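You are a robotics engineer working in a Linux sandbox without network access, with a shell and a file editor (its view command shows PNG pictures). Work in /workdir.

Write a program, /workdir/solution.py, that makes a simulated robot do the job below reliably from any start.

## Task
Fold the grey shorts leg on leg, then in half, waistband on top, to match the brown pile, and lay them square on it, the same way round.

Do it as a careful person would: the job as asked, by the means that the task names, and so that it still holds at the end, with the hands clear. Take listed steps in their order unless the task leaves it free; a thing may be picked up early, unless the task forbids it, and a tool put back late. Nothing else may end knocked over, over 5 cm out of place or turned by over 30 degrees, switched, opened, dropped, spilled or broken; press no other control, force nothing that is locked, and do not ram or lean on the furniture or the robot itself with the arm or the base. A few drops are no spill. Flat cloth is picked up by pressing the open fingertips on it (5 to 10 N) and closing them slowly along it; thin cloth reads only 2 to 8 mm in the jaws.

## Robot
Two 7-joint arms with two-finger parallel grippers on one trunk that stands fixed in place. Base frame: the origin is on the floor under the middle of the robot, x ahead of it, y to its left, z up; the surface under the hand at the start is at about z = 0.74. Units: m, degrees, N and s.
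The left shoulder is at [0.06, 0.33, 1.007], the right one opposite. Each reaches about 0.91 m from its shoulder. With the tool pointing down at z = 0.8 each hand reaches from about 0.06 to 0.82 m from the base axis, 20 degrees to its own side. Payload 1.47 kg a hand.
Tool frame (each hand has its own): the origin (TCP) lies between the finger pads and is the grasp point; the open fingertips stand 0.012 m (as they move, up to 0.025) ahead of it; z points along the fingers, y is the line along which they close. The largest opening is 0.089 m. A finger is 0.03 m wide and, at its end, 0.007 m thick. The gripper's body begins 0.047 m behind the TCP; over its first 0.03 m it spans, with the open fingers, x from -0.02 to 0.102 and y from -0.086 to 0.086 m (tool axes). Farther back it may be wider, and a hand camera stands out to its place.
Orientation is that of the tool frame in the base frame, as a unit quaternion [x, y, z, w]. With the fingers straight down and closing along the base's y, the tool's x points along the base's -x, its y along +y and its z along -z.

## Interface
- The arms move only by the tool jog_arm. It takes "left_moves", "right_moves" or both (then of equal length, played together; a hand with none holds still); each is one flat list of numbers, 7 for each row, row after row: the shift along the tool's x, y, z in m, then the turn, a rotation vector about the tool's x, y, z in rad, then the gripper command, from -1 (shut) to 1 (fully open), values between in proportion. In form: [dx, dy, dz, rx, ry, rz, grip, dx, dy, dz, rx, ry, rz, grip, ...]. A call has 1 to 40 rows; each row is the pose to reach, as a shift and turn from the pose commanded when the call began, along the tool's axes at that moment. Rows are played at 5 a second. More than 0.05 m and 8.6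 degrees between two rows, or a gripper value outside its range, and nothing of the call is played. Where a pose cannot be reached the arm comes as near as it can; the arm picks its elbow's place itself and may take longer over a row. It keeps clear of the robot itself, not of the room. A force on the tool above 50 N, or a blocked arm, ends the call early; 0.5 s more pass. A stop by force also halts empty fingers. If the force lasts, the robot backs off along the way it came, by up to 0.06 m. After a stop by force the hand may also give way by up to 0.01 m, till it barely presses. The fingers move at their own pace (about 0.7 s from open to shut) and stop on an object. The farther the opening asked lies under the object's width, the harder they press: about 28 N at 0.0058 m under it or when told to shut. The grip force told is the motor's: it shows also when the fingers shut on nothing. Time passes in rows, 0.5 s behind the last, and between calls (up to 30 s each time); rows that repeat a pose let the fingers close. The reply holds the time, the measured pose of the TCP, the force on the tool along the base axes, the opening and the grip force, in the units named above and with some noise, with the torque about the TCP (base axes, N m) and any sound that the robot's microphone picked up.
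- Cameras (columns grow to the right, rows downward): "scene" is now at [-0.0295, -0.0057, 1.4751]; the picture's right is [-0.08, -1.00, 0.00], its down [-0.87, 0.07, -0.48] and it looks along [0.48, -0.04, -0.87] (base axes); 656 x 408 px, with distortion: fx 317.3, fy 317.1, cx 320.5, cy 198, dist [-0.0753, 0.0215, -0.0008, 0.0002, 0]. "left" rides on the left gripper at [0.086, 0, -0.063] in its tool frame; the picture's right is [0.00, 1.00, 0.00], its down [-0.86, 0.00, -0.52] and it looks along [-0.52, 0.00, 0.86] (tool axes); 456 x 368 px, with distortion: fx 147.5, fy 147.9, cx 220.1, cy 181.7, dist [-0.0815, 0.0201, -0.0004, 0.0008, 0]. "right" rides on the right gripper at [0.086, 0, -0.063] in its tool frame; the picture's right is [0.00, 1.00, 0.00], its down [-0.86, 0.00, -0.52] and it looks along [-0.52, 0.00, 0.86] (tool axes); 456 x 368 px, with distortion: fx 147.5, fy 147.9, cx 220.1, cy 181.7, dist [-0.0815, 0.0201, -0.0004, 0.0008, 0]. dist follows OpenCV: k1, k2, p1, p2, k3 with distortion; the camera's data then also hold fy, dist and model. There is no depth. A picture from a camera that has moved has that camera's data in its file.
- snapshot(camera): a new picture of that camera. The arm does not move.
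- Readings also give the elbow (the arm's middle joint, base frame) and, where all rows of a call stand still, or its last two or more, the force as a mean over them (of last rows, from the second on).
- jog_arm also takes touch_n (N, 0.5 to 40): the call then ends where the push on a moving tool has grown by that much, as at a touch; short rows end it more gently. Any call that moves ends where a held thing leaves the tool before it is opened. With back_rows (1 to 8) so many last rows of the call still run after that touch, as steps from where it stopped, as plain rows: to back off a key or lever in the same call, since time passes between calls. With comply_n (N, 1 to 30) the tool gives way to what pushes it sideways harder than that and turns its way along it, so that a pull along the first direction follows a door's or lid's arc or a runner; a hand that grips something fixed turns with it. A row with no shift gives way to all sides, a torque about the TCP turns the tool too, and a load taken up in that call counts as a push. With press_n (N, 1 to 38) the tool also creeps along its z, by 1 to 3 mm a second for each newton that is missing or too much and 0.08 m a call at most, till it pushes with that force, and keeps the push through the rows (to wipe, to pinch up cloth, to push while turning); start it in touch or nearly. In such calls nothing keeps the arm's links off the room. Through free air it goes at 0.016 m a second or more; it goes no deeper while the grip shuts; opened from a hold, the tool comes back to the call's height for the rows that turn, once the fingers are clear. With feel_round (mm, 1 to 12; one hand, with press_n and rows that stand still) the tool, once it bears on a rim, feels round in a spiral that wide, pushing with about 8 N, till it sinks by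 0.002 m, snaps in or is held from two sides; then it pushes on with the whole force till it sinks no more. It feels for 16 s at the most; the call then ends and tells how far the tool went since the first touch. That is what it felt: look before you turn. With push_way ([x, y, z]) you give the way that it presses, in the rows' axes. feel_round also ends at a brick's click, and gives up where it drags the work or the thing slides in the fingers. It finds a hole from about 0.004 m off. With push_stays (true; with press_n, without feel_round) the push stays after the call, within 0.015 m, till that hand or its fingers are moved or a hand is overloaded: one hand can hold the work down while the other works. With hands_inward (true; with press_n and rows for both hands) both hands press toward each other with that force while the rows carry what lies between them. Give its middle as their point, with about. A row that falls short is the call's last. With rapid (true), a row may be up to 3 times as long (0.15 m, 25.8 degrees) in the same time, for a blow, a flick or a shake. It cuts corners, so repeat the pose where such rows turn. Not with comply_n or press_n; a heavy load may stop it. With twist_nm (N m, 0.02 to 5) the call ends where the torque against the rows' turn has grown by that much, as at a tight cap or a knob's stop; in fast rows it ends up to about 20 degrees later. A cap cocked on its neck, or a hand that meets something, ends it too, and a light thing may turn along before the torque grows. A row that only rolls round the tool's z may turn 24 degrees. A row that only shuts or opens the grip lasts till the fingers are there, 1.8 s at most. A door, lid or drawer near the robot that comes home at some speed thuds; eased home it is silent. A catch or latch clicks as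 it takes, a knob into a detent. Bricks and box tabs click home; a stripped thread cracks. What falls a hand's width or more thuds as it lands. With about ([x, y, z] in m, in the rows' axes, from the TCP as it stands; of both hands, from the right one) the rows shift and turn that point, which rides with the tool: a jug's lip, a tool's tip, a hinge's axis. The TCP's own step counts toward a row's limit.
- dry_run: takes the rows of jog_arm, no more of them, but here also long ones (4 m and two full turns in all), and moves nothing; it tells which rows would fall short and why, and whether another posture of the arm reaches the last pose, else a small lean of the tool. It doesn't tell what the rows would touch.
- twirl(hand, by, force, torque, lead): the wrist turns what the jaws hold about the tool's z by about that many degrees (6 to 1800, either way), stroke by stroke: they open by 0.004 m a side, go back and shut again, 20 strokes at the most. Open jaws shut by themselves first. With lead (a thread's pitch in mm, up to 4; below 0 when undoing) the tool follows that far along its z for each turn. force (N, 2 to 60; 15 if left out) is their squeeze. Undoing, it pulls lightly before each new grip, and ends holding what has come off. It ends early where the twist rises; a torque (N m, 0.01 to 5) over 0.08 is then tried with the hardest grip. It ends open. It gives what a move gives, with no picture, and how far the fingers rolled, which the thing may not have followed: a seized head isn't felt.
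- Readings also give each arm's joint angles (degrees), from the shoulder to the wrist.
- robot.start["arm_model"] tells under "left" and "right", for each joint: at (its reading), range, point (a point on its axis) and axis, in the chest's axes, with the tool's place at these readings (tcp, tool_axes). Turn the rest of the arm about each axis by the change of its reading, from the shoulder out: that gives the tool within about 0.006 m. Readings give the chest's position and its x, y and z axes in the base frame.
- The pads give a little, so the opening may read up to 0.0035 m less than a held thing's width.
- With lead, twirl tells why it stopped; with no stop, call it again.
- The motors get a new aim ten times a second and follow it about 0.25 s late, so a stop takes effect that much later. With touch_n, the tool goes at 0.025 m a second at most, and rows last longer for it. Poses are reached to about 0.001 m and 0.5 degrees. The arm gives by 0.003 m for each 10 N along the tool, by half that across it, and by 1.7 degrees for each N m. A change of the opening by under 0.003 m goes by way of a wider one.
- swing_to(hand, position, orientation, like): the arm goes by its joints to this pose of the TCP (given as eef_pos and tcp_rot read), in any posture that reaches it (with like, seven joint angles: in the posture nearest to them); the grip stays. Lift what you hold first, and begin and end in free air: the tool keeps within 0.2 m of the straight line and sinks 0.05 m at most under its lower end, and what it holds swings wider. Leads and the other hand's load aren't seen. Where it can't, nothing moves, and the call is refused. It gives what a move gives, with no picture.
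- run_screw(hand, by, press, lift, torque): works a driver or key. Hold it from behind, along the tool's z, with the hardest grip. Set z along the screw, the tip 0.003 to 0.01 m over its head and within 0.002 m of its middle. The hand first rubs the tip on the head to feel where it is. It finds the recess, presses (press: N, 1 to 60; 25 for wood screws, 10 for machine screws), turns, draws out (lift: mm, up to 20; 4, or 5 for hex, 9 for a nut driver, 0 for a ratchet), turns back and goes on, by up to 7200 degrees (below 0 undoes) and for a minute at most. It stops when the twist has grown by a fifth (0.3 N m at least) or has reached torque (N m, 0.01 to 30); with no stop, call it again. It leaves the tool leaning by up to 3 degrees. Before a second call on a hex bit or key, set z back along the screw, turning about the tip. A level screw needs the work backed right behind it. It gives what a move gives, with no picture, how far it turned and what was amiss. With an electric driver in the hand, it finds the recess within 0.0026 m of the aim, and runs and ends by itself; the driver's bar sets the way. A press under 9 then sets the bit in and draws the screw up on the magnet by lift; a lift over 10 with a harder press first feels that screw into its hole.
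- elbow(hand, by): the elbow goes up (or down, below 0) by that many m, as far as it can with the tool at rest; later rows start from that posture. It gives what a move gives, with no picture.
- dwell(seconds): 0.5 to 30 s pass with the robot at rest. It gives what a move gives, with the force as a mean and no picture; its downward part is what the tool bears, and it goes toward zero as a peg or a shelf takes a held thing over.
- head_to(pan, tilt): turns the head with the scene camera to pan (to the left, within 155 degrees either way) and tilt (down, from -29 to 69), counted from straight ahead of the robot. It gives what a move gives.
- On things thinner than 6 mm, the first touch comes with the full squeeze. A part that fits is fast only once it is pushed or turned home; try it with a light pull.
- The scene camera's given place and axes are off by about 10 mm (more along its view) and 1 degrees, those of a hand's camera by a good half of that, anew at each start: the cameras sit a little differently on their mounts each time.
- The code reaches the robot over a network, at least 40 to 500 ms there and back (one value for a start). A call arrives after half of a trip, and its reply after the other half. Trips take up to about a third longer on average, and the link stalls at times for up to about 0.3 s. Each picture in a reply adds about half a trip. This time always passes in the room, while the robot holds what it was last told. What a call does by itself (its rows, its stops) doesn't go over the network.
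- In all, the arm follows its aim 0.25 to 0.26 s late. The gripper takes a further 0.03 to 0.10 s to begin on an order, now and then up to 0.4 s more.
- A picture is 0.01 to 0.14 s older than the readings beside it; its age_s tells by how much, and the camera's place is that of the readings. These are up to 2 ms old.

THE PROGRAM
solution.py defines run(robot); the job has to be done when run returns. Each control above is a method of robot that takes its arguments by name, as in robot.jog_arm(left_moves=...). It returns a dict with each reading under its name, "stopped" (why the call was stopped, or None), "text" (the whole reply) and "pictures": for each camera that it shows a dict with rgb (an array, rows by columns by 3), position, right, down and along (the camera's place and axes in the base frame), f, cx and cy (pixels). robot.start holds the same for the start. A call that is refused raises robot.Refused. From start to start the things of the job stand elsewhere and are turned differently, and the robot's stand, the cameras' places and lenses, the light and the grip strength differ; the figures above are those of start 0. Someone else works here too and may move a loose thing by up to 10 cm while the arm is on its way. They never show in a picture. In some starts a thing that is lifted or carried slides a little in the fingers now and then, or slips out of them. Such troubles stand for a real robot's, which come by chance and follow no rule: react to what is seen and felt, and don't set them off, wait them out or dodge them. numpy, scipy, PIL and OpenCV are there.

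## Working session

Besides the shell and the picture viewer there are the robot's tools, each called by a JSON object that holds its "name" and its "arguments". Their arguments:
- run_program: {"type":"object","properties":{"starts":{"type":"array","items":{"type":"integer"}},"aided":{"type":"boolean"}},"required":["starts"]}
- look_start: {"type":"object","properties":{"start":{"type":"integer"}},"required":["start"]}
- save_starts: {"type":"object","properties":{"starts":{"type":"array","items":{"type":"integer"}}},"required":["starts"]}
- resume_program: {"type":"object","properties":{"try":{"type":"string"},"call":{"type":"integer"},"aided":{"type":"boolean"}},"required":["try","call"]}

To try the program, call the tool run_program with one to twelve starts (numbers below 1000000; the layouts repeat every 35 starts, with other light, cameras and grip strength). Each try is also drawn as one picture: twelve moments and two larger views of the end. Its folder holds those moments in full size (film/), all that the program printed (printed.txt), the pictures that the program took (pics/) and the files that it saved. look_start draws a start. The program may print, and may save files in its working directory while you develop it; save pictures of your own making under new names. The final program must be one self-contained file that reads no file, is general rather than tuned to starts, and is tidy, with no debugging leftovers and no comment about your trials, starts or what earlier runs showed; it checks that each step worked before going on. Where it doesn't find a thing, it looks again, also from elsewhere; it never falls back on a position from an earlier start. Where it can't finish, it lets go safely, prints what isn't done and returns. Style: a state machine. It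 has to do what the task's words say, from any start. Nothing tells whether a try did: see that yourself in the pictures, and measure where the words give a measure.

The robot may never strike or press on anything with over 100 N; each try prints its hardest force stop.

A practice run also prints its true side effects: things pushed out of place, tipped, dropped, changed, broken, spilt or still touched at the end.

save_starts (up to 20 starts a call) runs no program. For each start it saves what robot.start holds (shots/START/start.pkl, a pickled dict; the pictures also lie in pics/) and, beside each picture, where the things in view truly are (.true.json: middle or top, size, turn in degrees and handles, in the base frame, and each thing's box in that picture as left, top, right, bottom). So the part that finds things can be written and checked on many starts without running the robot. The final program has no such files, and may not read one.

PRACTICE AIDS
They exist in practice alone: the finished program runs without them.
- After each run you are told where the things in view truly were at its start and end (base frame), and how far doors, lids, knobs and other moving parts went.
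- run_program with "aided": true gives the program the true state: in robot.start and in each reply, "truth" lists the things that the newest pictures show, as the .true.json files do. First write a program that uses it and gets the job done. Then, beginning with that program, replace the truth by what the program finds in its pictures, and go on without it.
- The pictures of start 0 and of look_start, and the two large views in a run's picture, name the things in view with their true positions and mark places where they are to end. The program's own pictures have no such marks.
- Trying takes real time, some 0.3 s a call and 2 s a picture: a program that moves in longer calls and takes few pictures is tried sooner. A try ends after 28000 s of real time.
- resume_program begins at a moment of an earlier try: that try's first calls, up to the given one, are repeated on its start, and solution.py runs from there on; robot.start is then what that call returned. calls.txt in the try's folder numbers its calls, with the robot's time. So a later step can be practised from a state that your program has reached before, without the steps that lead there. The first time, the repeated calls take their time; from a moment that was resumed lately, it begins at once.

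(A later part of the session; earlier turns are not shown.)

```bash
cd /workdir && cat solution.py | head -520
```

```text
"""Fold the grey shorts leg on leg, then in half, and lay them on the brown pile."""
import re
from contextlib import suppress
from dataclasses import dataclass

import cv2
import numpy as np
from scipy.ndimage import distance_transform_edt, gaussian_filter, map_coordinates
from scipy.optimize import least_squares
from scipy.spatial.transform import Rotation as Rot

HANDS = ("left", "right")
FULL_OPENING = 0.089
FINGER_WIDTH = 0.03
TIP = 0.025             # shut fingertips, ahead of the TCP
HAND_CAMERA = (0.086, 0, -0.088)    # from the shut fingertips, in the tool's axes
WRIST_BACK = 0.247      # wrist, behind the TCP along the tool
WRIST_ASIDE = 0.076     # wrist, off the tool's axis
WRIST_REACH = 0.641     # wrist, from the shoulder with the arm all but straight
DOWN = Rot.from_quat([0, 1, 0, 0])


def unit(v):
    return np.asarray(v, float) / np.linalg.norm(v)


def heading(v):
    return float(np.degrees(np.arctan2(v[1], v[0])))


def wrap(degrees):
    return (degrees + 180) % 360 - 180


@dataclass
class Frame:
    """A frame on the table: u points to the waistband, v to the left of that."""
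    origin: np.ndarray
    yaw: float

    @property
    def axes(self):
        c, s = np.cos(np.radians(self.yaw)), np.sin(np.radians(self.yaw))
        return np.array([[c, s], [-s, c]])

    def at(self, u, v, z):
        return np.append(self.origin + np.array([u, v]) @ self.axes, z)

    def way(self, u, v, z):
        return np.append(np.array([u, v]) @ self.axes, z)

    def local(self, points):
        return (np.asarray(points)[..., :2] - self.origin) @ self.axes.T

    def world(self, points):
        return self.origin + np.asarray(points) @ self.axes


# ---------------------------------------------------------------- seeing

CELL = 0.002
GRID_X = np.arange(0.10, 1.10, CELL)
GRID_Y = np.arange(-1.00, 0.76, CELL)
GRID = np.stack(np.meshgrid(GRID_X, GRID_Y, indexing="ij"), -1)


def project(picture, points):
    """Pixels of base-frame points, and whether they lie in the picture."""
    rays = (points - picture["position"]) @ np.array([picture[k] for k in ("right", "down", "along")]).T
    depth = np.maximum(rays[..., 2], 1e-3)
    x, y = np.clip(rays[..., 0] / depth, -4, 4), np.clip(rays[..., 1] / depth, -4, 4)
    k1, k2, p1, p2, k3 = picture["dist"]
    r2 = x * x + y * y
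    scale = 1 + r2 * (k1 + r2 * (k2 + r2 * k3))
    col = picture["cx"] + picture["f"] * (x * scale + 2 * p1 * x * y + p2 * (r2 + 2 * x * x))
    row = picture["cy"] + picture["fy"] * (y * scale + 2 * p2 * x * y + p1 * (r2 + 2 * y * y))
    height, width = picture["rgb"].shape[:2]
    return col, row, (rays[..., 2] > 0.01) & (col > 1) & (col < width - 2) & (row > 1) & (row < height - 2)


def robot_spheres(reading, model):
    """Both arms as rows of x, y, z, radius."""
    spheres = []
    chest, chest_axes = np.array(reading["chest position"]), np.array(reading["chest axes"])
    for hand in HANDS:
        turn, shift, joints, axes = Rot.identity(), np.zeros(3), [], []
        arm = model[hand]
        for point, axis, zero, angle in zip(arm["point"], arm["axis"], arm["at"], reading[hand + "_joint angles"]):
            joints.append(chest + (turn.apply(point) + shift) @ chest_axes)
            axes.append(turn.apply(unit(axis)) @ chest_axes)
            step = Rot.from_rotvec(unit(axis) * np.radians(angle - zero))
            shift, turn = shift + turn.apply(point - step.apply(point)), turn * step
        forearm = joints[4] + axes[4] * ((joints[3] - joints[4]) @ axes[4])
        chain = [joints[0] - [0, 0, 0.27], joints[0], joints[2], joints[3], forearm, joints[4], joints[6]]
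        for a, b, radius in zip(chain, chain[1:], (0.075, 0.08, 0.08, 0.08, 0.085, 0.085)):
            spheres += [[*p, radius] for p in np.linspace(a, b, 8)]
        half = reading[hand + "_opening"] / 2
        parts = [(0, 0, -0.17, 0.055), (0.086, 0, -0.07, 0.03), (0.05, 0, -0.11, 0.025)]
        for side in (-1, 1):
            parts += [(0, side * 0.025, z, 0.052) for z in (-0.08, -0.11, -0.14)]
            parts += [(0, side * (half + 0.004), z, 0.019) for z in (0.013, -0.002)]
            parts += [(0, side * (half + out), z, 0.023) for out, z in ((0.01, -0.02), (0.02, -0.04), (0.03, -0.06))]
        parts = np.array(parts)
        places = Rot.from_quat(reading[hand + "_tcp_rot"]).apply(parts[:, :3]) + reading[hand + "_eef_pos"]
        spheres += np.c_[places, parts[:, 3]].tolist()
    return np.array(spheres)


def disc(radius):
    size = 2 * int(round(radius / CELL)) + 1
    return cv2.getStructuringElement(cv2.MORPH_ELLIPSE, (size, size))


def grown(mask, radius):
    return cv2.dilate(mask.astype(np.uint8), disc(radius)) > 0


def cleaned(mask, radius):
    return cv2.morphologyEx(mask.astype(np.uint8), cv2.MORPH_OPEN, disc(radius)) > 0


def cells(points):
    """Grid rows and columns of table points."""
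    index = np.round((np.asarray(points)[..., :2] - GRID[0, 0]) / CELL).astype(int)
    return np.clip(index[..., 0], 0, len(GRID_X) - 1), np.clip(index[..., 1], 0, len(GRID_Y) - 1)


def painted(outline):
    mask = np.zeros(GRID.shape[:2], np.uint8)
    return cv2.fillPoly(mask, [np.stack(cells(outline)[::-1], -1).astype(np.int32)], 1) > 0


def area(mask):
    return float(np.count_nonzero(mask)) * CELL ** 2


def outline_of(mask):
    """Outline of the mask's largest part as table points; None if it is empty."""
    contours, _ = cv2.findContours(mask.astype(np.uint8), cv2.RETR_EXTERNAL, cv2.CHAIN_APPROX_NONE)
    if not contours:
        return None
    contour = max(contours, key=cv2.contourArea)[:, 0]
    return GRID[contour[:, 1], contour[:, 0]]


@dataclass
class Table:
    top: np.ndarray     # mask
    z: float


class TopView:
    """A picture laid onto a level plane, sorted into wood, grey cloth and brown cloth."""

    def __init__(self, picture, spheres, z, table):
        self.picture, self.z = picture, z
        points = np.dstack([GRID, np.full(GRID.shape[:2], z)])
        col, row, inside = project(picture, points)
        self.seen = inside & ~self._hidden(points, picture["position"], spheres)
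        rgb = cv2.remap(picture["rgb"].astype(np.float32), col.astype(np.float32), row.astype(np.float32), cv2.INTER_LINEAR)
        red, green, blue = np.log(cv2.GaussianBlur(rgb, (0, 0), 0.8) + 1).transpose(2, 0, 1)
        self.light = green
        warm = inside & (green - blue > 0.13) & (red > green)
        sample = warm & self.seen
        if area(sample) < 0.004:
            self.wood = self.grey = self.brown = np.zeros_like(warm)
            return
        bright = sample & (green >= np.percentile(green[sample], 60))
        redness = red - green - np.median((red - green)[bright])
        yellowness = green - blue - np.median((green - blue)[bright])
        warmth = redness + yellowness
        self.wood = cleaned(warm & (np.abs(redness) < 0.045) & (np.abs(yellowness) < 0.08), 0.004)
        shade = green - self._spread(green, self.wood & self.seen)
        self.grey = cleaned(self.seen & (warmth < -0.19) & (warmth > -0.62) & (shade > -1.5), 0.004)
        self.brown = cleaned(self.seen & (warmth > -0.08) & (shade - 3 * redness < -0.55), 0.008)
        on_table = table.top[cells(self.cast(points, table.z))]
        self.grey &= on_table
        self.brown &= on_table

    def cast(self, points, z):
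        """Where the camera's rays through these points meet a level plane."""
        eye = self.picture["position"]
        return eye + (points - eye) * ((z - eye[2]) / (points[..., 2:] - eye[2]))

    @staticmethod
    def _hidden(points, eye, spheres):
        rays = points[::4, ::4] - eye
        lengths = np.linalg.norm(rays, axis=-1)
        hidden = np.zeros(lengths.shape, bool)
        for sphere in spheres:
            centre, radius = sphere[:3] - eye, sphere[3]
            if centre @ centre > radius ** 2:
                along = rays @ centre / lengths
                hidden |= (along > 0) & (along < lengths + radius) & (centre @ centre - along ** 2 < radius ** 2)
        return cv2.resize(hidden.astype(np.uint8), points.shape[1::-1], interpolation=cv2.INTER_NEAREST) > 0

    @staticmethod
    def _spread(values, where):
        """The values in a region, smoothed and carried on over its gaps."""
        size = values.shape[::-1]
        small = (size[0] // 8, size[1] // 8)
        total = cv2.GaussianBlur(cv2.resize(values * where, small, interpolation=cv2.INTER_AREA), (0, 0), 5)
        weight = cv2.GaussianBlur(cv2.resize(where.astype(np.float32), small, interpolation=cv2.INTER_AREA), (0, 0), 5)
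        mean = np.median(values[where]) if where.any() else values.mean()
        return cv2.resize((total + 1e-3 * mean) / (weight + 1e-3), size)

    def table(self):
        """The table top: the rectangle round the well-lit wood."""
        lit = self.wood & (self.light > np.median(self.light[self.wood]) - 0.5) if self.wood.any() else self.wood
        count, labels, stats, _ = cv2.connectedComponentsWithStats(cleaned(lit, 0.008).astype(np.uint8))
        large = [k for k in range(1, count) if stats[k, cv2.CC_STAT_AREA] * CELL ** 2 > 0.01]
        if not large:
            return np.zeros_like(self.seen)
        box = cv2.boxPoints(cv2.minAreaRect(GRID[np.isin(labels, large)].astype(np.float32)))
        return ~grown(~painted(box), 0.008)

    def departure(self, outline):
        """Area where the grey cloth is seen to depart from the outline by more than a thin rim."""
        expected = painted(outline)
        return area(cleaned(np.where(expected, self.wood, self.grey) & self.seen & grown(expected, 0.05), 0.006))

    def whole(self, outline):
        """Whether the outline is in full view, and so is the thing's real edge."""
        return outline is not None and grown(~self.seen, 0.006)[cells(outline)].mean() < 0.01


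def extreme(points, u, v):
    """The point that lies farthest in the direction (u, v)."""
    score = points @ unit([u, v])
    return points[score > score.max() - 0.0012].mean(0)


def deepest_notch(outline):
    """The outline's deepest dent: its bottom, its depth, and the two ends of its mouth."""
    hull = np.sort(cv2.convexHull(outline.astype(np.float32), returnPoints=False)[:, 0])
    best = (outline[0], 0.0, outline[0], outline[0])
    for a, b in zip(hull, np.roll(hull, -1)):
        span = np.roll(outline, -a, 0)[:(b - a) % len(outline)]
        chord = outline[b] - outline[a]
        if len(span) > 2 and chord.any():
            depth = np.abs((span - outline[a]) @ unit([-chord[1], chord[0]]))
            if depth.max() > best[1]:
                best = (span[depth > depth.max() - 0.002].mean(0), float(depth.max()), outline[a], outline[b])
    return best


@dataclass
class OpenShorts:
    frame: Frame            # origin at the middle of the hem line
    outline: np.ndarray     # this and the corners are in the base frame
    hem: dict
    waist: dict

    def edges(self, u):
        """v of the left and of the right edge at this u."""
        local = self.frame.local(self.outline)
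        near = local[np.abs(local[:, 0] - u) < 0.004, 1]
        return near.max(), near.min()


def find_open_shorts(outline):
    """The corners of shorts that lie open with this outline; None if it is no such shape."""
    if outline is None or cv2.contourArea(outline.astype(np.float32)) < 0.1:
        return None
    crotch, depth, a, b = deepest_notch(outline)
    frame = Frame((a + b) / 2, heading(b - a) + 90)
    if frame.local(crotch)[0] < 0:
        frame.yaw += 180
    local = frame.local(outline)
    hem = {h: frame.world(extreme(local, -1, side)) for h, side in zip(HANDS, (1, -1))}
    waist = {h: frame.world(extreme(local, 1, 0.7 * side)) for h, side in zip(HANDS, (1, -1))}
    across = hem["left"] - hem["right"] + 0.5 * (waist["left"] - waist["right"])
    frame = Frame((hem["left"] + hem["right"]) / 2, wrap(heading(across) - 90))
    skew = frame.local(waist["left"]) - frame.local(waist["right"]) * [1, -1]
    if depth < 0.08 or np.linalg.norm(skew) > 0.05 or abs(frame.local(crotch)[1]) > 0.04:
        return None
    return OpenShorts(frame, outline, hem, waist)


@dataclass
class Packet:
    """Shorts folded twice; the frame's origin is the middle of their bounding rectangle."""
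    frame: Frame
    outline: np.ndarray
    length: float
    width: float


def fit_edge(local, axis, sign, span):
    """Line through one side of an outline, as slope and offset along the given axis."""
    other = local[:, 1 - axis]
    part = local[(other > span[0]) & (other < span[1]) & (sign * local[:, axis] > 0)]
    return np.polyfit(part[:, 1 - axis], part[:, axis], 1) if len(part) > 10 else None


def find_packet(outline):
    """Pose of folded shorts. The notch beside the waistband tells which way round they lie."""
    if outline is None or not 0.035 < cv2.contourArea(outline.astype(np.float32)) < 0.13:
        return None
    centre, _, angle = cv2.minAreaRect(outline.astype(np.float32))
    options = [Frame(np.array(centre), wrap(angle + 90 * k)) for k in range(4)]
    frame = min(options, key=lambda f: (f.local(outline) @ [1, -1]).max())
    for _ in range(3):
        local = frame.local(outline)
        (near, right), (far, left) = local.min(0), local.max(0)
        fold = fit_edge(local, 0, -1, (0.6 * right, 0.8 * left))
        seam = fit_edge(local, 1, 1, (0.8 * near, 0.8 * far))
        if fold is None or seam is None:
            return None
        turn = np.degrees(np.arctan(seam[0]) - np.arctan(fold[0])) / 2
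        frame = Frame(frame.world([(near + far) / 2, (left + right) / 2]), frame.yaw + turn)
    low, high = np.percentile(frame.local(outline), [2, 98], axis=0)
    return Packet(Frame(frame.world((low + high) / 2), frame.yaw), outline, *(high - low))


def relocated(view, pile):
    """The pile where the view shows it, though partly hidden, and how much more area agrees with that place."""
    evidence = view.brown.astype(np.float32) - (view.wood & ~view.brown)
    local, half = pile.frame.local(pile.outline), int(0.24 / CELL)
    nearby = np.linalg.norm(GRID - pile.frame.origin, axis=-1) < 0.15
    fits = []
    for turn in np.arange(-30, 30.1, 1.5):
        corners = Frame(np.zeros(2), pile.frame.yaw + turn).world(local) / CELL + half
        shape = cv2.fillPoly(np.zeros((2 * half + 1,) * 2, np.float32), [np.round(corners[:, ::-1]).astype(np.int32)], 1)
        score = np.where(nearby, cv2.filter2D(evidence, -1, shape, borderType=cv2.BORDER_CONSTANT), -np.inf)
        fits.append((score.max(), turn, GRID[np.unravel_index(score.argmax(), score.shape)]))
    score, turn, place = max(fits, key=lambda fit: fit[0])
    frame = Frame(place, pile.frame.yaw + turn)
    gain = (score - evidence[painted(pile.outline)].sum()) * CELL ** 2
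    return Packet(frame, frame.world(local), pile.length, pile.width), float(gain)


def remounted(picture, mount):
    """The picture with its camera shifted and turned on its mount."""
    axes = np.array([picture[k] for k in ("right", "down", "along")])
    right, down, along = Rot.from_rotvec(mount[3:]).as_matrix().T @ axes
    return {**picture, "position": picture["position"] + mount[:3] @ axes, "right": right, "down": down, "along": along}


def reprojected(points, seen_by, placed_by, z):
    """Where points come to lie on the plane when the camera that saw them is taken to stand otherwise."""
    before, after = (np.array([p[k] for k in ("right", "down", "along")]) for p in (seen_by, placed_by))
    rays = (points - seen_by["position"]) @ before.T @ after
    return placed_by["position"] + rays * ((z - placed_by["position"][2]) / rays[:, 2:])


def calibrate(moments):
    """How the three cameras sit on their mounts, from the shorts' edge seen by all at the same moments."""
    pairs = []
    for views in moments:
        scene = views["scene"]
        outline = outline_of(scene.grey & scene.table())
        if outline is None:
            continue
        shorts = painted(outline)
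        field = (distance_transform_edt(~shorts) - distance_transform_edt(shorts)) * CELL
        for hand in HANDS:
            view = views[hand]
            count, labels = cv2.connectedComponents(view.grey.astype(np.uint8))
            grey = np.isin(labels, [k for k in range(1, count) if area((labels == k) & shorts) > 0.005])
            edge = (grey & grown(~grey, CELL)) & ~grown(~view.seen, 0.01) & ~grown(~scene.seen, 0.035)
            edge &= (np.abs(field) < 0.05) & (np.linalg.norm(GRID - view.picture["position"][:2], axis=-1) < 0.5)
            points = np.c_[GRID[edge], np.full(edge.sum(), view.z)][::4]
            if len(points) > 20:
                pairs.append((hand, view, scene, points, gaussian_filter(field, 1.5)))
    names = ("scene",) + HANDS
    spread = np.concatenate([np.array([0.008, 0.008, 0.012, 0.015, 0.015, 0.015]) * k for k in (1, 0.55, 0.55)])

    def misfit(x):
        mounts, parts = dict(zip(names, (x * spread).reshape(3, 6))), [x / 2]
        for hand, view, scene, points, field in pairs:
            true = reprojected(points, view.picture, remounted(view.picture, mounts[hand]), view.z)
            drawn = reprojected(true, remounted(scene.picture, mounts["scene"]), scene.picture, scene.z)
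            parts.append(map_coordinates(field, ((drawn[:, :2] - GRID[0, 0]) / CELL).T, order=1, mode="nearest") / 0.004)
        return np.concatenate(parts)

    rough = least_squares(misfit, np.zeros(18), loss="soft_l1", max_nfev=30).x
    fine = least_squares(misfit, rough, loss="cauchy", max_nfev=30).x
    return dict(zip(names, (fine * spread).reshape(3, 6)))


@dataclass
class HalfShorts:
    """Shorts folded leg on leg; the frame's origin is where the fold meets the waist."""
    frame: Frame
    outline: np.ndarray
    lower_leg: np.ndarray   # its outline, in the frame

    def edges(self, u):
        """v of the left and of the right edge of the stretch where both legs lie at this u."""
        local = self.frame.local(self.outline)
        near = local[np.abs(local[:, 0] - u) < 0.012, 1]
        middle = (near.max() + near.min()) / 2
        lower = self.lower_leg[np.abs(self.lower_leg[:, 0] - u) < 0.012, 1]
        return np.median(near[near > middle]), max(np.median(near[near < middle]), lower.min())


def find_half_shorts(outline, open_shorts):
    """Pose of shorts folded leg on leg; None unless the outline is that of their right half."""
    if outline is None:
        return None
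    open_local = open_shorts.frame.local(open_shorts.outline)
    full_length = np.ptp(open_local[:, 0])
    frame = Frame(outline.mean(0), open_shorts.frame.yaw)
    for _ in range(3):
        local = frame.local(outline)
        far = local[:, 0].max()
        seam = fit_edge(local, 1, 1, (far - 0.55 * full_length, far - 0.03))
        if seam is None:
            return None
        frame = Frame(frame.origin, frame.yaw + np.degrees(np.arctan(seam[0])))
    local, left = frame.local(outline), seam[1]
    waist = local[(local[:, 0] > 0) & (local[:, 1] < left - 0.04) & (local[:, 1] > left - 0.14), 0]
    if not len(waist):
        return None
    frame = Frame(frame.world([np.median(waist), left]), frame.yaw)
    waistband = open_local[(np.abs(open_local[:, 1]) < 0.12) & (open_local[:, 0] > 0.8 * full_length), 0]
    lower_leg = open_local[open_local[:, 1] < 0] - [np.median(waistband), 0.004]

    def misfit(leg):
        return painted(cv2.convexHull(frame.world(leg).astype(np.float32))[:, 0]) ^ painted(outline)

    # The fold may run somewhat aslant of the lower leg.
    lower_leg = min((Frame(np.zeros(2), slant).world(lower_leg) for slant in range(-7, 8)), key=lambda leg: area(misfit(leg)))
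    return HalfShorts(frame, outline, lower_leg) if area(cleaned(misfit(lower_leg), 0.018)) < 0.002 else None

# ---------------------------------------------------------------- moving

class Trouble(Exception):
    """A step did not work."""


class LostHold(Trouble):
    """The cloth has left a hand."""


@dataclass
class Pose:
    tip: np.ndarray     # of the shut fingers
    rot: Rot

    @property
    def tcp(self):
        return self.tip - self.rot.apply([0, 0, TIP])

    def shifted(self, by):
        return Pose(self.tip + by, self.rot)

    def toward(self, other, share):
        turn = Rot.from_rotvec((self.rot.inv() * other.rot).as_rotvec() * share)
        return Pose(self.tip + (other.tip - self.tip) * share, self.rot * turn)


def leaning(lean, toward):
    """Direction of fingers that lean from straight down toward a heading."""
    lean, toward = np.radians([lean, toward])
    return np.array([np.sin(lean) * np.cos(toward), np.sin(lean) * np.sin(toward), -np.cos(lean)])


def facing(camera, direction):
    """Tool orientation: fingers down with the camera toward a heading, then tipped into the direction."""
    axis = np.cross([0, 0, -1], direction)
    tip_over = Rot.from_rotvec(axis / max(np.linalg.norm(axis), 1e-9) * np.arccos(np.clip(-direction[2], -1, 1)))
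    return tip_over * Rot.from_euler("z", camera + 180, degrees=True) * DOWN


def astride(ridge, direction):
    """Tool orientation with the fingers in this direction and the jaws across a ridge; the camera is toward the ridge's heading."""
    across = unit(np.cross(direction, leaning(90, ridge)))
    return Rot.from_matrix(np.c_[np.cross(across, direction), across, direction])


def parking(hand):
    """A pose that leaves the scene camera a free view of the table."""
    return Pose(np.array([0.52, 0.27 if hand == "left" else -0.27, 1.08]), facing(0, leaning(0, 0)))


def grip_command(opening):
    return float(np.clip(2 * opening / FULL_OPENING - 1, -1, 1))


def tip_lag(opening):
    """How far the open fingertips stand behind the shut ones."""
    return 0.013 * (opening / FULL_OPENING) ** 2.5


class Arms:
    def __init__(self, robot):
        self.robot, self.reading, self.model = robot, robot.start, robot.start["arm_model"]
        self.opening = {h: self.reading[h + "_opening"] for h in HANDS}
        self.shoulder = {h: np.add(self.reading["chest position"], self.model[h]["point"][0]) for h in HANDS}
        self.holding = set()

    def pose(self, hand):
        rot = Rot.from_quat(self.reading[hand + "_tcp_rot"])
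        return Pose(self.reading[hand + "_eef_pos"] + rot.apply([0, 0, TIP]), rot)

    def has_cloth(self, hand):
        return self.reading[hand + "_opening"] > 0.0012

    # reach

    def stretch(self, hand, tip, direction):
        """By how much the arm is too short for this pose (below 0: to spare)."""
        wrist = tip - direction * (TIP + WRIST_BACK) - self.shoulder[hand]
        along = wrist @ direction
        return np.hypot(along, np.linalg.norm(wrist - along * direction) - WRIST_ASIDE) - WRIST_REACH

    def farthest_direction(self, hand, tip):
        line = tip - self.shoulder[hand]
        rise = np.degrees(np.arcsin(unit(line)[2]))
        return leaning(90 + rise - np.degrees(np.arctan(WRIST_ASIDE / (TIP + WRIST_BACK))), heading(line))

    def shortfall(self, hand, tip):
        return self.stretch(hand, tip, self.farthest_direction(hand, tip))

    def aim(self, hand, tip, camera, wanted=(0, 0, -1), orient=facing):
        """The pose asked for, leaned away from the shoulder as far as the reach requires."""
        tip = tip - unit(tip - self.shoulder[hand]) * max(self.shortfall(hand, tip), 0)
        wanted, farthest = np.asarray(wanted), self.farthest_direction(hand, tip)
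```

```bash
cd /workdir && sed -n 520,974p solution.py
```

```text
        wanted, farthest = np.asarray(wanted), self.farthest_direction(hand, tip)
        for share in np.linspace(0, 1, 101):
            direction = unit(wanted + (farthest - wanted) * share)
            if self.stretch(hand, tip, direction) < -0.012 * (1 - share):
                break
        return Pose(tip, orient(camera, direction))

    def raised(self, hand, by):
        """The hand's pose higher up (or lower down), drawn in toward the shoulder as far as the reach requires."""
        pose = self.pose(hand).shifted([0, 0, by])
        for _ in range(3):
            excess = max(self.stretch(hand, pose.tip, pose.rot.apply([0, 0, 1])), 0)
            pose = pose.shifted(np.append(unit((self.shoulder[hand] - pose.tip)[:2]) * excess, 0))
        return pose

    def level_jaws(self, hand, tip, camera):
        """A pose within reach that has both fingertips at the same height, as near upright as can be."""
        options = [(lean, turn) for lean in range(-20, 51, 2) for turn in range(-45, 46, 5)]
        for lean, turn in sorted(options, key=lambda o: abs(o[0]) + 0.7 * abs(o[1])):
            direction = leaning(lean, camera + turn)
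            if self.stretch(hand, tip, direction) < -0.003:
                return Pose(tip, facing(camera + turn, direction))
        raise Trouble(f"the cloth is out of the {hand} hand's reach")

    # motion

    def play(self, rows, **options):
        """Run rows of (pose, opening), one list for each hand that moves."""
        first, count = 0, len(next(iter(rows.values())))
        while first < count:
            moves = {}
            for hand, part in rows.items():
                now, numbers = self.pose(hand), []
                for pose, opening in part[first:first + 40]:
                    numbers += [*now.rot.inv().apply(pose.tcp - now.tcp), *(now.rot.inv() * pose.rot).as_rotvec(), grip_command(opening)]
                    self.opening[hand] = opening
                moves[hand + "_moves"] = [float(n) for n in numbers]
            self.reading = self.robot.jog_arm(**moves, **options)
            lost = [h for h in HANDS if h in self.holding and not self.has_cloth(h)]
            if lost:
                self.holding -= set(lost)
                raise LostHold("the cloth has left the " + " and the ".join(lost) + " hand")
            if self.reading["stopped"]:
                if "touch_n" in options:
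                    return
                raise Trouble(self.reading["stopped"])
            short = re.search(r"out of reach.*?row (\d+)", self.reading["text"])
            first += int(short[1]) if short else 40
            if short and any(np.linalg.norm(self.pose(h).tip - part[first - 1][0].tip) > 0.02 for h, part in rows.items()):
                raise Trouble("an arm fell short of its way")

    def move(self, ways, speed=0.2, opening=None, ease=1, rest=0, **options):
        """Take each hand through its poses (as many for one as for the other), easing in and out over some rows."""
        ways = {h: [self.pose(h)] + (way if isinstance(way, list) else [way]) for h, way in ways.items()}
        legs = np.max([[max(np.linalg.norm(b.tcp - a.tcp) / (speed / 5), (a.rot.inv() * b.rot).magnitude() / np.radians(7.5), 1e-3)
                        for a, b in zip(way, way[1:])] for way in ways.values()], 0)
        marks = np.append(0, np.cumsum(legs))
        pace = np.convolve(np.ones(int(np.ceil(marks[-1]))), np.ones(ease + 1))
        places = np.interp(np.cumsum(pace) / pace.sum() * marks[-1], marks, np.arange(len(marks)))
        places = np.append(places, [places[-1]] * rest)
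        index = np.minimum(places.astype(int), len(legs) - 1)
        self.play({h: [(way[i].toward(way[i + 1], place - i), self.opening[h] if opening is None or h in self.holding else opening)
                       for i, place in zip(index, places)] for h, way in ways.items()}, **options)

    def swing(self, hand, pose, like=(10, 0, 0, 90, 0, 90, 0)):
        """Go to a pose in free air, with the arm in the posture nearest to these joint angles."""
        try:
            self.reading = self.robot.swing_to(hand=hand, position=pose.tcp.tolist(), orientation=pose.rot.as_quat().tolist(),
                                               like=[float(angle) for angle in like])
        except self.robot.Refused:
            self.move({hand: pose})

    def touch(self, hand, lowest, force=2.5):
        """Lower the hand till it feels what is under it; gives the height of its lowest point."""
        pose = self.pose(hand)
        self.move({hand: pose.shifted([0, 0, lowest - pose.tip[2]])}, speed=0.012, touch_n=force)
        if not self.reading["stopped"]:
            raise Trouble("there is nothing under the fingers")
        pose = self.pose(hand)
        return pose.tip[2] + tip_lag(self.opening[hand]) - FINGER_WIDTH / 2 * abs(pose.rot.apply([1, 0, 0])[2])

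    def pinch(self, drifts, force=7):
        """Press the open fingertips on the cloth and shut them slowly, each hand drifting by its vector meanwhile."""
        rows = {}
        for hand, drift in drifts.items():
            pose, start = self.pose(hand), self.opening[hand]
            openings = [start] * 3 + list(np.arange(start, 0.013, -0.006))
            rows[hand] = [(pose.shifted(drift * (1 - opening / start) / (1 - openings[-1] / start)), opening) for opening in openings]
        self.play(rows, press_n=force)
        self.set_jaws(drifts, 0)
        for hand in drifts:
            self.tighten(hand)
        self.holding |= {h for h in drifts if self.has_cloth(h)}
        if not self.holding >= set(drifts):
            raise Trouble("the pinch caught no cloth")

    def tighten(self, hand):
        """Cloth yields after the jaws have stopped on it, so squeeze again from where they stand."""
        for _ in range(3):
            if self.reading[hand + "_finger_force"] < 17:
                self.set_jaws([hand], max(self.reading[hand + "_opening"], 0.0035))
                self.set_jaws([hand], 0)

    def unpinch(self, hands, opening):
        """Spread pinched cloth out again."""
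        self.holding -= set(hands)
        self.play({h: [(self.pose(h), step) for step in np.linspace(0.014, opening, 12)] for h in hands}, press_n=4)

    def set_jaws(self, hands, opening):
        self.play({h: [(self.pose(h), opening)] for h in hands})

    def let_go(self, hands, opening=0.035):
        self.holding -= set(hands)
        self.set_jaws(hands, opening)

# ---------------------------------------------------------------- the job

BITE = 0.038            # cloth gathered at a corner
END_INSET = 0.022       # of the fingers' middle from the hem and from the waist
BRUSH = 0.0135          # height of the fingertips as they smooth the top leg
STROKES = (0.5, 0.24, 0.74, 0.04, 0.95)     # where they do so, in shares of the way from hem to waist
RIDGE = 0.085           # cloth gathered along the cross fold
SIDE_INSET = 0.028      # of the fingers' middle from the cross fold's ends
BOTH_LEGS = 0.0058      # least opening of jaws that hold a ridge of both legs
LEAD = 0.015            # laying down begins this far behind the pile, so that all layers are drawn taut
ROLL = {"left": 35, "right": 0}     # lean of the fingers along the cross fold, for the left arm's reach
PITCH = {"left": 0, "right": 20}    # their lean away from the robot as they lay it down
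POSTURE = {"left": (40, 25, 0, 110, 0, 45, -50), "right": (-20, 10, 30, 135, 0, 40, 100)}
HEAD_POSES = ((-8, 58), (-28, 52), (14, 52), (-8, 44))
STEPS = ("fold the shorts leg on leg", "fold them in half", "lay them square on the pile")
MOST_TILT = 22          # of the cross fold as it is laid down


@dataclass
class Ridge:
    """The cross fold as the hands hold it."""
    left: np.ndarray    # the left hand's fingertips
    yaw: float
    tilt: float = 0.0   # right end up
    laid: float = 0.0   # share of the shorts that lies on the pile

    def way_to(self, other):
        return [Ridge(self.left + (other.left - self.left) * share, self.yaw + wrap(other.yaw - self.yaw) * share,
                      self.tilt + (other.tilt - self.tilt) * share) for share in np.linspace(0.1, 1, 10)]


class Job:
    """Each state is a method that returns the next one; None ends the job."""

    def __init__(self, robot):
        self.robot, self.arms = robot, Arms(robot)
        self.mounts = {name: np.zeros(6) for name in ("scene",) + HANDS}
        self.table = Table(np.ones(GRID.shape[:2], bool), 0.74)
        self.open = self.half = self.pile = self.pile_z = None
        self.ridge = self.span = self.left_end = None
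        self.steps_done = 0

    def run(self):
        state, troubles = self.prepare, 0
        while state:
            print(state.__name__)
            try:
                state = state()
            except (Trouble, self.robot.Refused) as trouble:
                print("  trouble:", trouble)
                troubles += 1
                self.withdraw()
                state = self.survey if troubles < 5 else None
        left_over = STEPS[self.steps_done:]
        print("Not done: " + "; ".join(left_over) if left_over else "Done.")

    def withdraw(self):
        """Set down what the hands hold, let go and lift them clear."""
        arms, troubles = self.arms, (Trouble, self.robot.Refused)
        held, arms.holding = list(arms.holding), set()
        low = (self.pile_z or self.table.z) + 0.025
        if held:
            with suppress(*troubles):
                arms.move({h: arms.raised(h, min(low - arms.pose(h).tip[2], 0)) for h in held}, speed=0.1)
            with suppress(*troubles):
                arms.let_go(held)
        with suppress(*troubles):
            arms.move({h: arms.raised(h, max(low + 0.1 - arms.pose(h).tip[2], 0)) for h in HANDS}, speed=0.1)

    # looking

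    def view(self, camera, z=None, picture=None):
        picture = picture or self.robot.snapshot(camera=camera)["pictures"][camera]
        spheres = robot_spheres(self.arms.reading, self.arms.model)
        return TopView(remounted(picture, self.mounts[camera]), spheres, self.table.z + 0.005 if z is None else z, self.table)

    def scene_views(self, z=None):
        """Views of the table with the arms out of the way, each with the head turned elsewhere."""
        for pan, tilt in HEAD_POSES:
            self.park(HANDS)
            self.arms.reading = self.robot.head_to(pan=pan, tilt=tilt)
            yield self.view("scene", z)

    def park(self, hands):
        for hand in hands:
            if np.linalg.norm(self.arms.pose(hand).tip - parking(hand).tip) > 0.02:
                self.arms.swing(hand, parking(hand))

    def packet_from_above(self, cloth, place, yaw, z):
        """The folded shorts of this colour, seen by the right hand's camera, which moves till it is over them."""
        rot = facing(yaw, leaning(11, yaw))
        for height in (0.38, 0.38, 0.44):
            pose = Pose(np.append(place, z + height) - rot.apply(HAND_CAMERA), rot)
            self.arms.swing("right", pose)
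            self.arms.move({"right": pose}, opening=FULL_OPENING, rest=1)
            view = self.view("right", z)
            outline = outline_of(getattr(view, cloth))
            if outline is not None:
                packet = find_packet(outline) if view.whole(outline) else None
                if packet and np.linalg.norm(packet.frame.origin - place) < 0.08:
                    return packet
                place = outline.mean(0)
        return None

    # states

    def prepare(self):
        """Find the table, and how the cameras sit on their mounts."""
        moments = [{name: self.view(name, picture=self.robot.start["pictures"][name]) for name in self.mounts}]
        scene = next(self.scene_views())
        moments.append({"scene": scene, **{hand: self.view(hand) for hand in HANDS}})
        self.mounts = calibrate(moments)
        self.table.top = self.view("scene", self.table.z).table()
        return self.survey

    def survey(self):
        """See how the shorts lie and go on from there."""
        self.steps_done = 0
        for view in self.scene_views():
            outline = outline_of(view.grey)
            if not view.whole(outline):
                continue
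            shorts = find_open_shorts(outline)
            if shorts:
                self.open = shorts
                return self.take_hem
            self.half = self.open and find_half_shorts(outline, self.open)
            if self.half:
                self.steps_done = 1
                return self.measure_pile
        print("  no shorts are to be seen that lie open or leg on leg")
        return self.inspect if self.ridge else None

    def take_corner(self, hand, corner, inward):
        """Gather the side edge next to a corner (inward is +1 at the hem, -1 at the waist); gives the cloth's height."""
        arms, frame = self.arms, self.open.frame
        u = frame.local(corner)[0] + inward * END_INSET
        opening = BITE + 0.012
        pose = arms.level_jaws(hand, frame.at(u, self.open.edges(u)[0] - BITE + opening / 2, self.table.z + 0.015), frame.yaw)
        over = arms.aim(hand, pose.tip + [0, 0, 0.09], frame.yaw)
        arms.move({hand: [over.shifted([0, 0, 0.06]), over]}, opening=opening)
        arms.move({hand: pose.shifted([0, 0, 0.015])}, speed=0.15)
        view = self.view(hand)
        view.seen &= np.linalg.norm(GRID - corner, axis=-1) < 0.16
        if view.departure(self.open.outline) > 0.0006:
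            raise Trouble("the shorts have been moved")
        height = arms.touch(hand, self.table.z - 0.02)
        across = pose.rot.apply([0, 1, 0])
        arms.pinch({hand: -across * np.sign(across[:2] @ frame.axes[1]) * (opening - 0.006) / 2})
        return height

    def take_hem(self):
        """The right hand takes the left leg's outer hem corner and leans out of the left arm's way."""
        arms, frame = self.arms, self.open.frame
        arms.move({"left": arms.aim("left", np.array([0.38, 0.66, 1.05]), 0),
                   "right": arms.aim("right", np.append(frame.origin + [0.06, 0], self.table.z + 0.2), frame.yaw)})
        self.table.z = self.take_corner("right", self.open.hem["left"], 1) - 0.0036
        u, v = frame.local(arms.pose("right").tip)
        arms.move({"right": arms.aim("right", frame.at(u, v - 0.004, self.table.z + 0.035), frame.yaw, leaning(40, frame.yaw + 90))}, speed=0.1)
        return self.take_waist

    def take_waist(self):
        """The left hand takes the waistband's left corner."""
        arms = self.arms
        arms.move({"left": arms.aim("left", np.append(self.open.waist["left"] + [-0.1, 0.2], 1.03), self.open.frame.yaw)})
        self.take_corner("left", self.open.waist["left"], -1)
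        return self.fold_legs

    def fold_legs(self):
        """Carry both corners over in an arc and lay them on the other leg's."""
        arms, shorts, frame = self.arms, self.open, self.open.frame
        ways = {}
        for hand, corner, inward, short in (("right", shorts.hem["right"], 1, 0.007), ("left", shorts.waist["right"], -1, -0.003)):
            start = frame.local(arms.pose(hand).tip)
            end = frame.local(corner) + [inward * END_INSET - 0.004, BITE + short]
            ways[hand] = [arms.pose(hand)]
            for share in np.linspace(0.1, 1, 10):
                u, v = start + (end - start) * (1 - np.cos(np.pi * share)) / 2
                z = self.table.z + 0.015 + 0.012 * share + 0.8 * start[1] * np.sin(np.pi * share)
                if hand == "right":
                    ways[hand].append(arms.aim(hand, frame.at(u, v, z), frame.yaw, leaning(40 - 8 * share, frame.yaw + 90)))
                else:
                    ways[hand].append(arms.aim(hand, frame.at(u, v, z), frame.yaw - 15 * share))
        try:
            arms.move(ways, speed=0.15)
        except LostHold:
            self.end_arc(ways)
        arms.let_go(HANDS)
        arms.move({"left": arms.aim("left", arms.pose("left").tip + [0, 0, 0.09], frame.yaw - 15),
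                   "right": arms.pose("right").shifted(frame.way(0, -0.04, 0.09))}, speed=0.12)
        arms.move({"left": parking("left")})
        return self.smooth

    def end_arc(self, ways):
        """After a slip: finish the arc if the dropped corner is well past the middle, else lay the other one back."""
        arms = self.arms
        reached = np.argmin([np.linalg.norm(pose.tip - arms.pose("right").tip) for pose in ways["right"]])
        if reached > 0.6 * len(ways["right"]):
            arms.move({h: way[reached:] for h, way in ways.items()}, speed=0.15)
        else:
            arms.move({h: way[reached::-1] for h, way in ways.items()}, speed=0.15)
            raise Trouble("a corner slipped out of the fingers")

    def smooth(self):
        """Hold the top leg down and brush its outer edge outward, so that it does not stay turned back."""
        arms, frame, z = self.arms, self.open.frame, self.table.z
        for u in frame.local(self.open.waist["right"])[0] * np.array(STROKES):
            edge = self.open.edges(u)[1]
            held = min(edge + 0.2, -0.015)
            over, hold = (arms.aim("left", frame.at(u, held, z + up), frame.yaw, leaning(35, frame.yaw - 90)) for up in (0.075, 0.03))
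            stroke = [arms.aim("right", frame.at(u, v, z + BRUSH), frame.yaw) for v in np.linspace(held - 0.09, edge, 3)]
            stroke = [p.shifted([0, 0, FINGER_WIDTH / 2 * abs(p.rot.apply([1, 0, 0])[2])]) for p in stroke]
            arms.move({"left": [over, hold], "right": [stroke[0].shifted([0, 0, 0.055]), stroke[0]]}, opening=0)
            arms.touch("left", z - 0.01)
            arms.move({"right": stroke[1:] + [stroke[-1].shifted([0, 0, 0.045])]}, speed=0.08)
            # The hands near each other as they rise, so that cloth drawn taut between them falls off.
            arms.move({"left": over, "right": arms.aim("right", frame.at(u, edge + 0.03, z + 0.085), frame.yaw)}, speed=0.08)
        arms.move({h: arms.raised(h, 0.06) for h in HANDS})
        return self.survey

    def measure_pile(self):
        """Find the pile, feel how high it is and see from above how it lies."""
        arms, z = self.arms, self.table.z + 0.03
        outlines = (outline_of(view.brown) for view in self.scene_views(z))
        piles = (self.packet_from_above("brown", outline.mean(0), 0, z) for outline in outlines if outline is not None)
        pile = next(filter(None, piles), None)
        if not pile:
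            print("  the pile is nowhere to be seen")
            return None
        arms.move({"right": [arms.aim("right", np.append(pile.frame.origin, z + above), 0) for above in (0.2, 0.04)]}, opening=0)
        self.pile_z = arms.touch("right", self.table.z, force=2) + 0.002
        arms.move({"right": arms.raised("right", 0.1)})
        self.pile = self.packet_from_above("brown", pile.frame.origin, 0, self.pile_z - 0.004)
        if not self.pile or np.linalg.norm(self.pile.frame.origin - pile.frame.origin) > 0.06:
            raise Trouble("the pile has been moved")
        return self.take_middle

    def astride_ridge(self, ridge):
        """Both hands' poses on the cross fold. The middle of what a hand grips keeps its place, however far it has to lean."""
        frame, tilt, poses = Frame(ridge.left[:2], ridge.yaw), np.radians(ridge.tilt), {}
        along = frame.way(0, -np.cos(tilt), np.sin(tilt))
        for hand, place in zip(HANDS, (ridge.left, ridge.left + along * self.span)):
            roll, pitch = np.radians(ROLL[hand]) + tilt, np.radians(PITCH[hand] * ridge.laid)
            wanted, aside = frame.way(np.cos(roll) * np.sin(pitch), -np.sin(roll), -np.cos(roll) * np.cos(pitch)), 0.0
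            for _ in range(3):
                poses[hand] = self.arms.aim(hand, place + along * aside, ridge.yaw - 90, wanted, astride)
                aside = TIP * (poses[hand].rot.apply([0, 0, 1]) - wanted) @ along
        return poses

    def move_ridge(self, way, **options):
        """Take the cross fold through these places."""
        poses = [self.astride_ridge(ridge) for ridge in way]
        self.arms.move({h: [both[h] for both in poses] for h in HANDS}, **options)
        self.ridge = way[-1]

    def take_middle(self):
        """Pinch both ends of the line for the cross fold, which lies the pile's length from the waist."""
        arms, half, frame = self.arms, self.half, self.half.frame
        u = -self.pile.length
        left, right = half.edges(u)
        self.span = left - right - 2 * SIDE_INSET
        over = self.astride_ridge(Ridge(frame.at(u, left - SIDE_INSET, self.table.z + 0.16), frame.yaw))
        for hand in ("right", "left"):
            arms.swing(hand, over[hand], POSTURE[hand])
        arms.move(self.astride_ridge(Ridge(frame.at(u, left - SIDE_INSET, self.table.z + 0.035), frame.yaw)), opening=RIDGE)
        if self.view("scene").departure(half.outline) > 0.005:
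            raise Trouble("the shorts have been moved")
        for hand in HANDS:
            arms.touch(hand, self.table.z - 0.02)
        arms.pinch({h: np.zeros(3) for h in HANDS})
        if any(arms.reading[h + "_opening"] < BOTH_LEGS for h in HANDS):
            arms.unpinch(HANDS, RIDGE)
            raise Trouble("the pinch caught the top leg only")
        self.ridge = Ridge(arms.pose("left").tip, frame.yaw)
        self.span = np.linalg.norm((arms.pose("right").tip - self.ridge.left)[:2])
        across = frame.local(half.outline)[:, 1]
        self.left_end = frame.local(self.ridge.left)[1] - (across.max() + across.min()) / 2
        return self.lift

    def draped(self, laid):
        """The cross fold when this share of the shorts lies on the pile.

        Where the left arm is too short, the cloth rises from the pile along a slanting line: that tilts the fold
        and brings it to the left, while the part that lies stays square."""
        frame, length = self.pile.frame, self.pile.length
        u = np.interp(laid, (0, 1), (length / 2 + LEAD, (RIDGE - length) / 2 - 0.002))
        hang = np.interp(laid, (0, 0.85, 1), (length - RIDGE / 2 + 0.01, 0.035, 0.022))
        for step in np.arange(0, 2 * MOST_TILT + 60, 0.5):
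            tilt, back = min(step, MOST_TILT), max(step - MOST_TILT, 0) * 0.002
            sin, cos = np.sin(np.radians(tilt)), np.cos(np.radians(tilt))
            left = frame.at(u - hang * sin ** 2 - back, self.left_end + hang * sin * cos, self.pile_z + hang * cos)
            if self.arms.shortfall("left", left + frame.way(0, -0.008, 0)) <= 0:
                break
        return Ridge(left, frame.yaw + tilt, tilt, laid)

    def lift(self):
        """Raise the fold line, so that waist and legs hang together."""
        top = Ridge(np.append(self.ridge.left[:2], self.pile_z + self.pile.length), self.ridge.yaw)
        self.move_ridge(self.ridge.way_to(top), speed=0.12, ease=2)
        return self.carry

    def carry(self):
        """Bring the hanging shorts over the pile's far edge, and follow the pile if it has been moved."""
        for _ in range(4):
            over = self.draped(0)
            over.left[2] += 0.04
            self.move_ridge(self.ridge.way_to(over), speed=0.15, ease=4, rest=3)
            pile, gain = relocated(self.view("right", self.pile_z - 0.004), self.pile)
            if gain < 0.003:
                return self.lay
            print("  the pile has been moved")
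            self.pile = pile
        raise Trouble("the pile does not stay in one place")

    def lay(self):
        """Set the waistband down, draw the fold down to the pile's near edge, let go and stroke the fold over."""
        arms, frame = self.arms, self.pile.frame
        self.move_ridge([self.draped(laid) for laid in np.linspace(0, 1, 21)], speed=0.1, ease=2)
        arms.let_go(HANDS, 0.03)
        arms.move({h: [arms.pose(h).shifted(frame.way(-0.035, 0, up)) for up in (0.004, 0.04)] for h in HANDS}, speed=0.06)
        arms.move({"left": arms.pose("left").shifted([0.04, 0.06, 0.1]), "right": arms.pose("right").shifted([0.06, 0, 0.1])})
        self.park(["left"])
        return self.inspect

    def inspect(self):
        """Measure how the folded shorts lie on the pile."""
        pile = self.pile
        packet = self.packet_from_above("grey", pile.frame.origin, pile.frame.yaw, self.pile_z + 0.008)
        if packet:
            offset, turn = pile.frame.local(packet.frame.origin), wrap(packet.frame.yaw - pile.frame.yaw)
            print(f"  {packet.length:.3f} x {packet.width:.3f} m on a pile of {pile.length:.3f} x {pile.width:.3f} m, "
                  f"{offset[0] * 1000:.0f} mm along, {offset[1] * 1000:.0f} mm across, turned by {turn:.0f} degrees")
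            if max(abs(packet.length - pile.length), abs(packet.width - pile.width)) < 0.04:
                self.steps_done = 3 if np.linalg.norm(offset) < 0.03 and abs(turn) < 10 else 2
        self.park(HANDS)
        return None


def run(robot):
    Job(robot).run()
```

```bash
cd /workdir && ls runs | tail -5 && ls runs/*027* | head -40; find runs -maxdepth 2 -name "*390*"
```

```text
027_start410
027_start412
027_start413
027_start414
027_start448
runs/027_start385:
calls.txt
film
film.png
pics
printed.txt
solution.py

runs/027_start387:
calls.txt
film
film.png
pics
printed.txt
solution.py

runs/027_start390:
calls.txt
film
film.png
pics
printed.txt
solution.py

runs/027_start397:
calls.txt
film
film.png
pics
printed.txt
solution.py

runs/027_start403:
calls.txt
film
film.png
pics
printed.txt
solution.py

runs/027_start390
```

View /workdir/runs/027_start390/film.png

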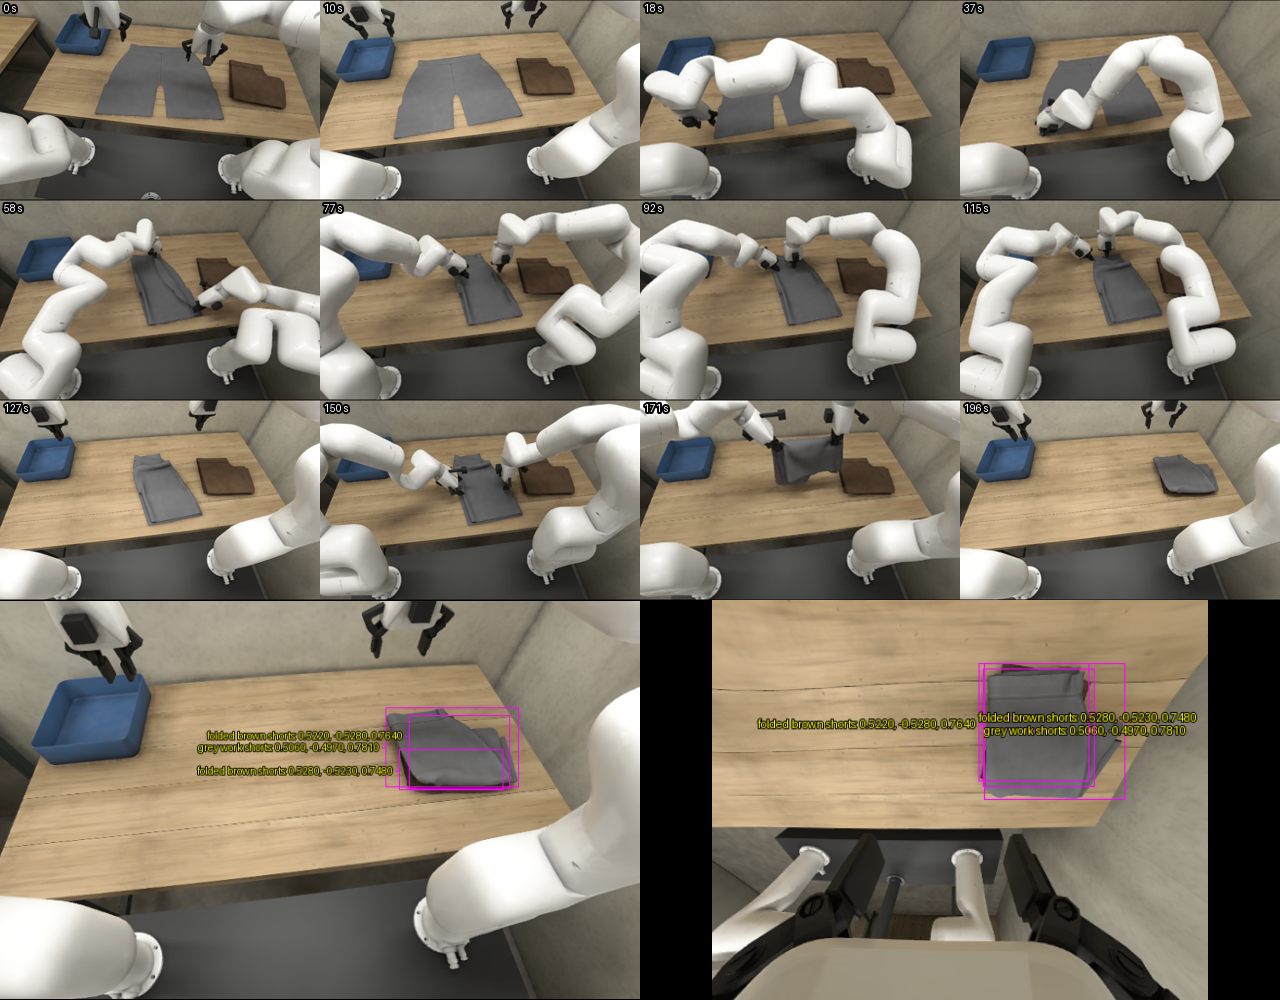

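```bash
cd /workdir && cat runs/027_start390/printed.txt; ls runs/027_start390/pics runs/027_start390/film; cat runs/027_start390/calls.txt | cut -c1-160 | tail -60; ls runs | wc -l; for d in runs/027_*; do echo $d; tail -2 $d/printed.txt; done
```

```text
prepare
survey
take_hem
take_waist
fold_legs
smooth
survey
measure_pile
take_middle
lift
carry
lay
inspect
  0.293 x 0.333 m on a pile of 0.274 x 0.305 m, -2 mm along, 7 mm across, turned by 5 degrees
Done.
runs/027_start390/film:
00_0s.png
01_10s.png
02_18s.png
03_37s.png
04_58s.png
05_77s.png
06_92s.png
07_115s.png
08_127s.png
09_150s.png
10_171s.png
11_196s.png

runs/027_start390/pics:
000_left.json
000_left.png
000_right.json
000_right.png
000_scene.json
000_scene.png
005_scene.json
005_scene.png
006_left.json
006_left.png
007_right.json
007_right.png
008_scene.json
008_scene.png
010_scene.json
010_scene.png
015_right.json
015_right.png
029_left.json
029_left.png
072_scene.json
072_scene.png
074_scene.json
074_scene.png
077_right.json
077_right.png
084_right.json
084_right.png
089_scene.json
089_scene.png
098_right.json
098_right.png
108_right.json
108_right.png
27 57.7 s jog_arm
28 58.8 s jog_arm
29 60.6 s jog_arm
30 64.1 s jog_arm
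31 68.1 s jog_arm
32 71.2 s jog_arm
33 74.8 s jog_arm
34 76.5 s jog_arm
35 78.3 s jog_arm
36 81.3 s jog_arm
37 84.2 s jog_arm
38 86.0 s jog_arm
39 88.6 s jog_arm
40 91.7 s jog_arm
41 94.5 s jog_arm
42 96.3 s jog_arm
43 99.1 s jog_arm
44 102.3 s jog_arm
45 105.3 s jog_arm
46 107.1 s jog_arm
47 110.7 s jog_arm
48 114.6 s jog_arm
49 117.1 s jog_arm
50 118.9 s jog_arm
51 120.1 s jog_arm
52 122.6 s swing_to
53 124.7 s swing_to
54 125.7 s head_to
55 125.8 s snapshot
56 126.9 s head_to
57 127.0 s snapshot
58 129.3 s swing_to
59 130.4 s jog_arm
60 130.5 s snapshot
61 132.8 s jog_arm
62 137.2 s jog_arm
63 139.4 s jog_arm
64 140.8 s swing_to
65 142.0 s jog_arm
66 142.0 s snapshot
67 145.4 s swing_to
68 148.8 s swing_to
69 150.4 s jog_arm
70 150.5 s snapshot
71 154.4 s jog_arm
72 159.0 s jog_arm
73 165.7 s jog_arm
74 167.2 s jog_arm
75 170.8 s jog_arm
76 176.3 s jog_arm
77 176.4 s snapshot
78 182.9 s jog_arm
79 183.9 s jog_arm
80 185.9 s jog_arm
81 187.6 s jog_arm
82 190.2 s swing_to
83 192.2 s swing_to
84 193.3 s jog_arm
85 193.4 s snapshot
86 195.5 s swing_to
133
runs/027_start385
  0.272 x 0.292 m on a pile of 0.271 x 0.301 m, -0 mm along, 5 mm across, turned by 1 degrees
Done.
runs/027_start387
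  0.288 x 0.296 m on a pile of 0.275 x 0.304 m, 2 mm along, 4 mm across, turned by 1 degrees
Done.
runs/027_start390
  0.293 x 0.333 m on a pile of 0.274 x 0.305 m, -2 mm along, 7 mm across, turned by 5 degrees
Done.
runs/027_start397
  0.282 x 0.319 m on a pile of 0.273 x 0.301 m, 4 mm along, -2 mm across, turned by 2 degrees
Done.
runs/027_start403
  0.282 x 0.302 m on a pile of 0.273 x 0.303 m, 2 mm along, -4 mm across, turned by 0 degrees
Done.
runs/027_start404
  0.277 x 0.291 m on a pile of 0.274 x 0.302 m, -6 mm along, 0 mm across, turned by 1 degrees
Done.
runs/027_start409
  0.283 x 0.310 m on a pile of 0.273 x 0.303 m, -5 mm along, 5 mm across, turned by 2 degrees
Done.
runs/027_start410
  0.277 x 0.295 m on a pile of 0.273 x 0.302 m, -6 mm along, 2 mm across, turned by 1 degrees
Done.
runs/027_start412
  0.280 x 0.300 m on a pile of 0.272 x 0.303 m, -1 mm along, 4 mm across, turned by 1 degrees
Done.
runs/027_start413
  0.284 x 0.297 m on a pile of 0.273 x 0.302 m, 1 mm along, 2 mm across, turned by 3 degrees
Done.
runs/027_start414
  0.284 x 0.306 m on a pile of 0.273 x 0.302 m, 2 mm along, 5 mm across, turned by 2 degrees
Done.
runs/027_start448
  0.280 x 0.299 m on a pile of 0.272 x 0.301 m, 5 mm along, 6 mm across, turned by 3 degrees
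Done.
```

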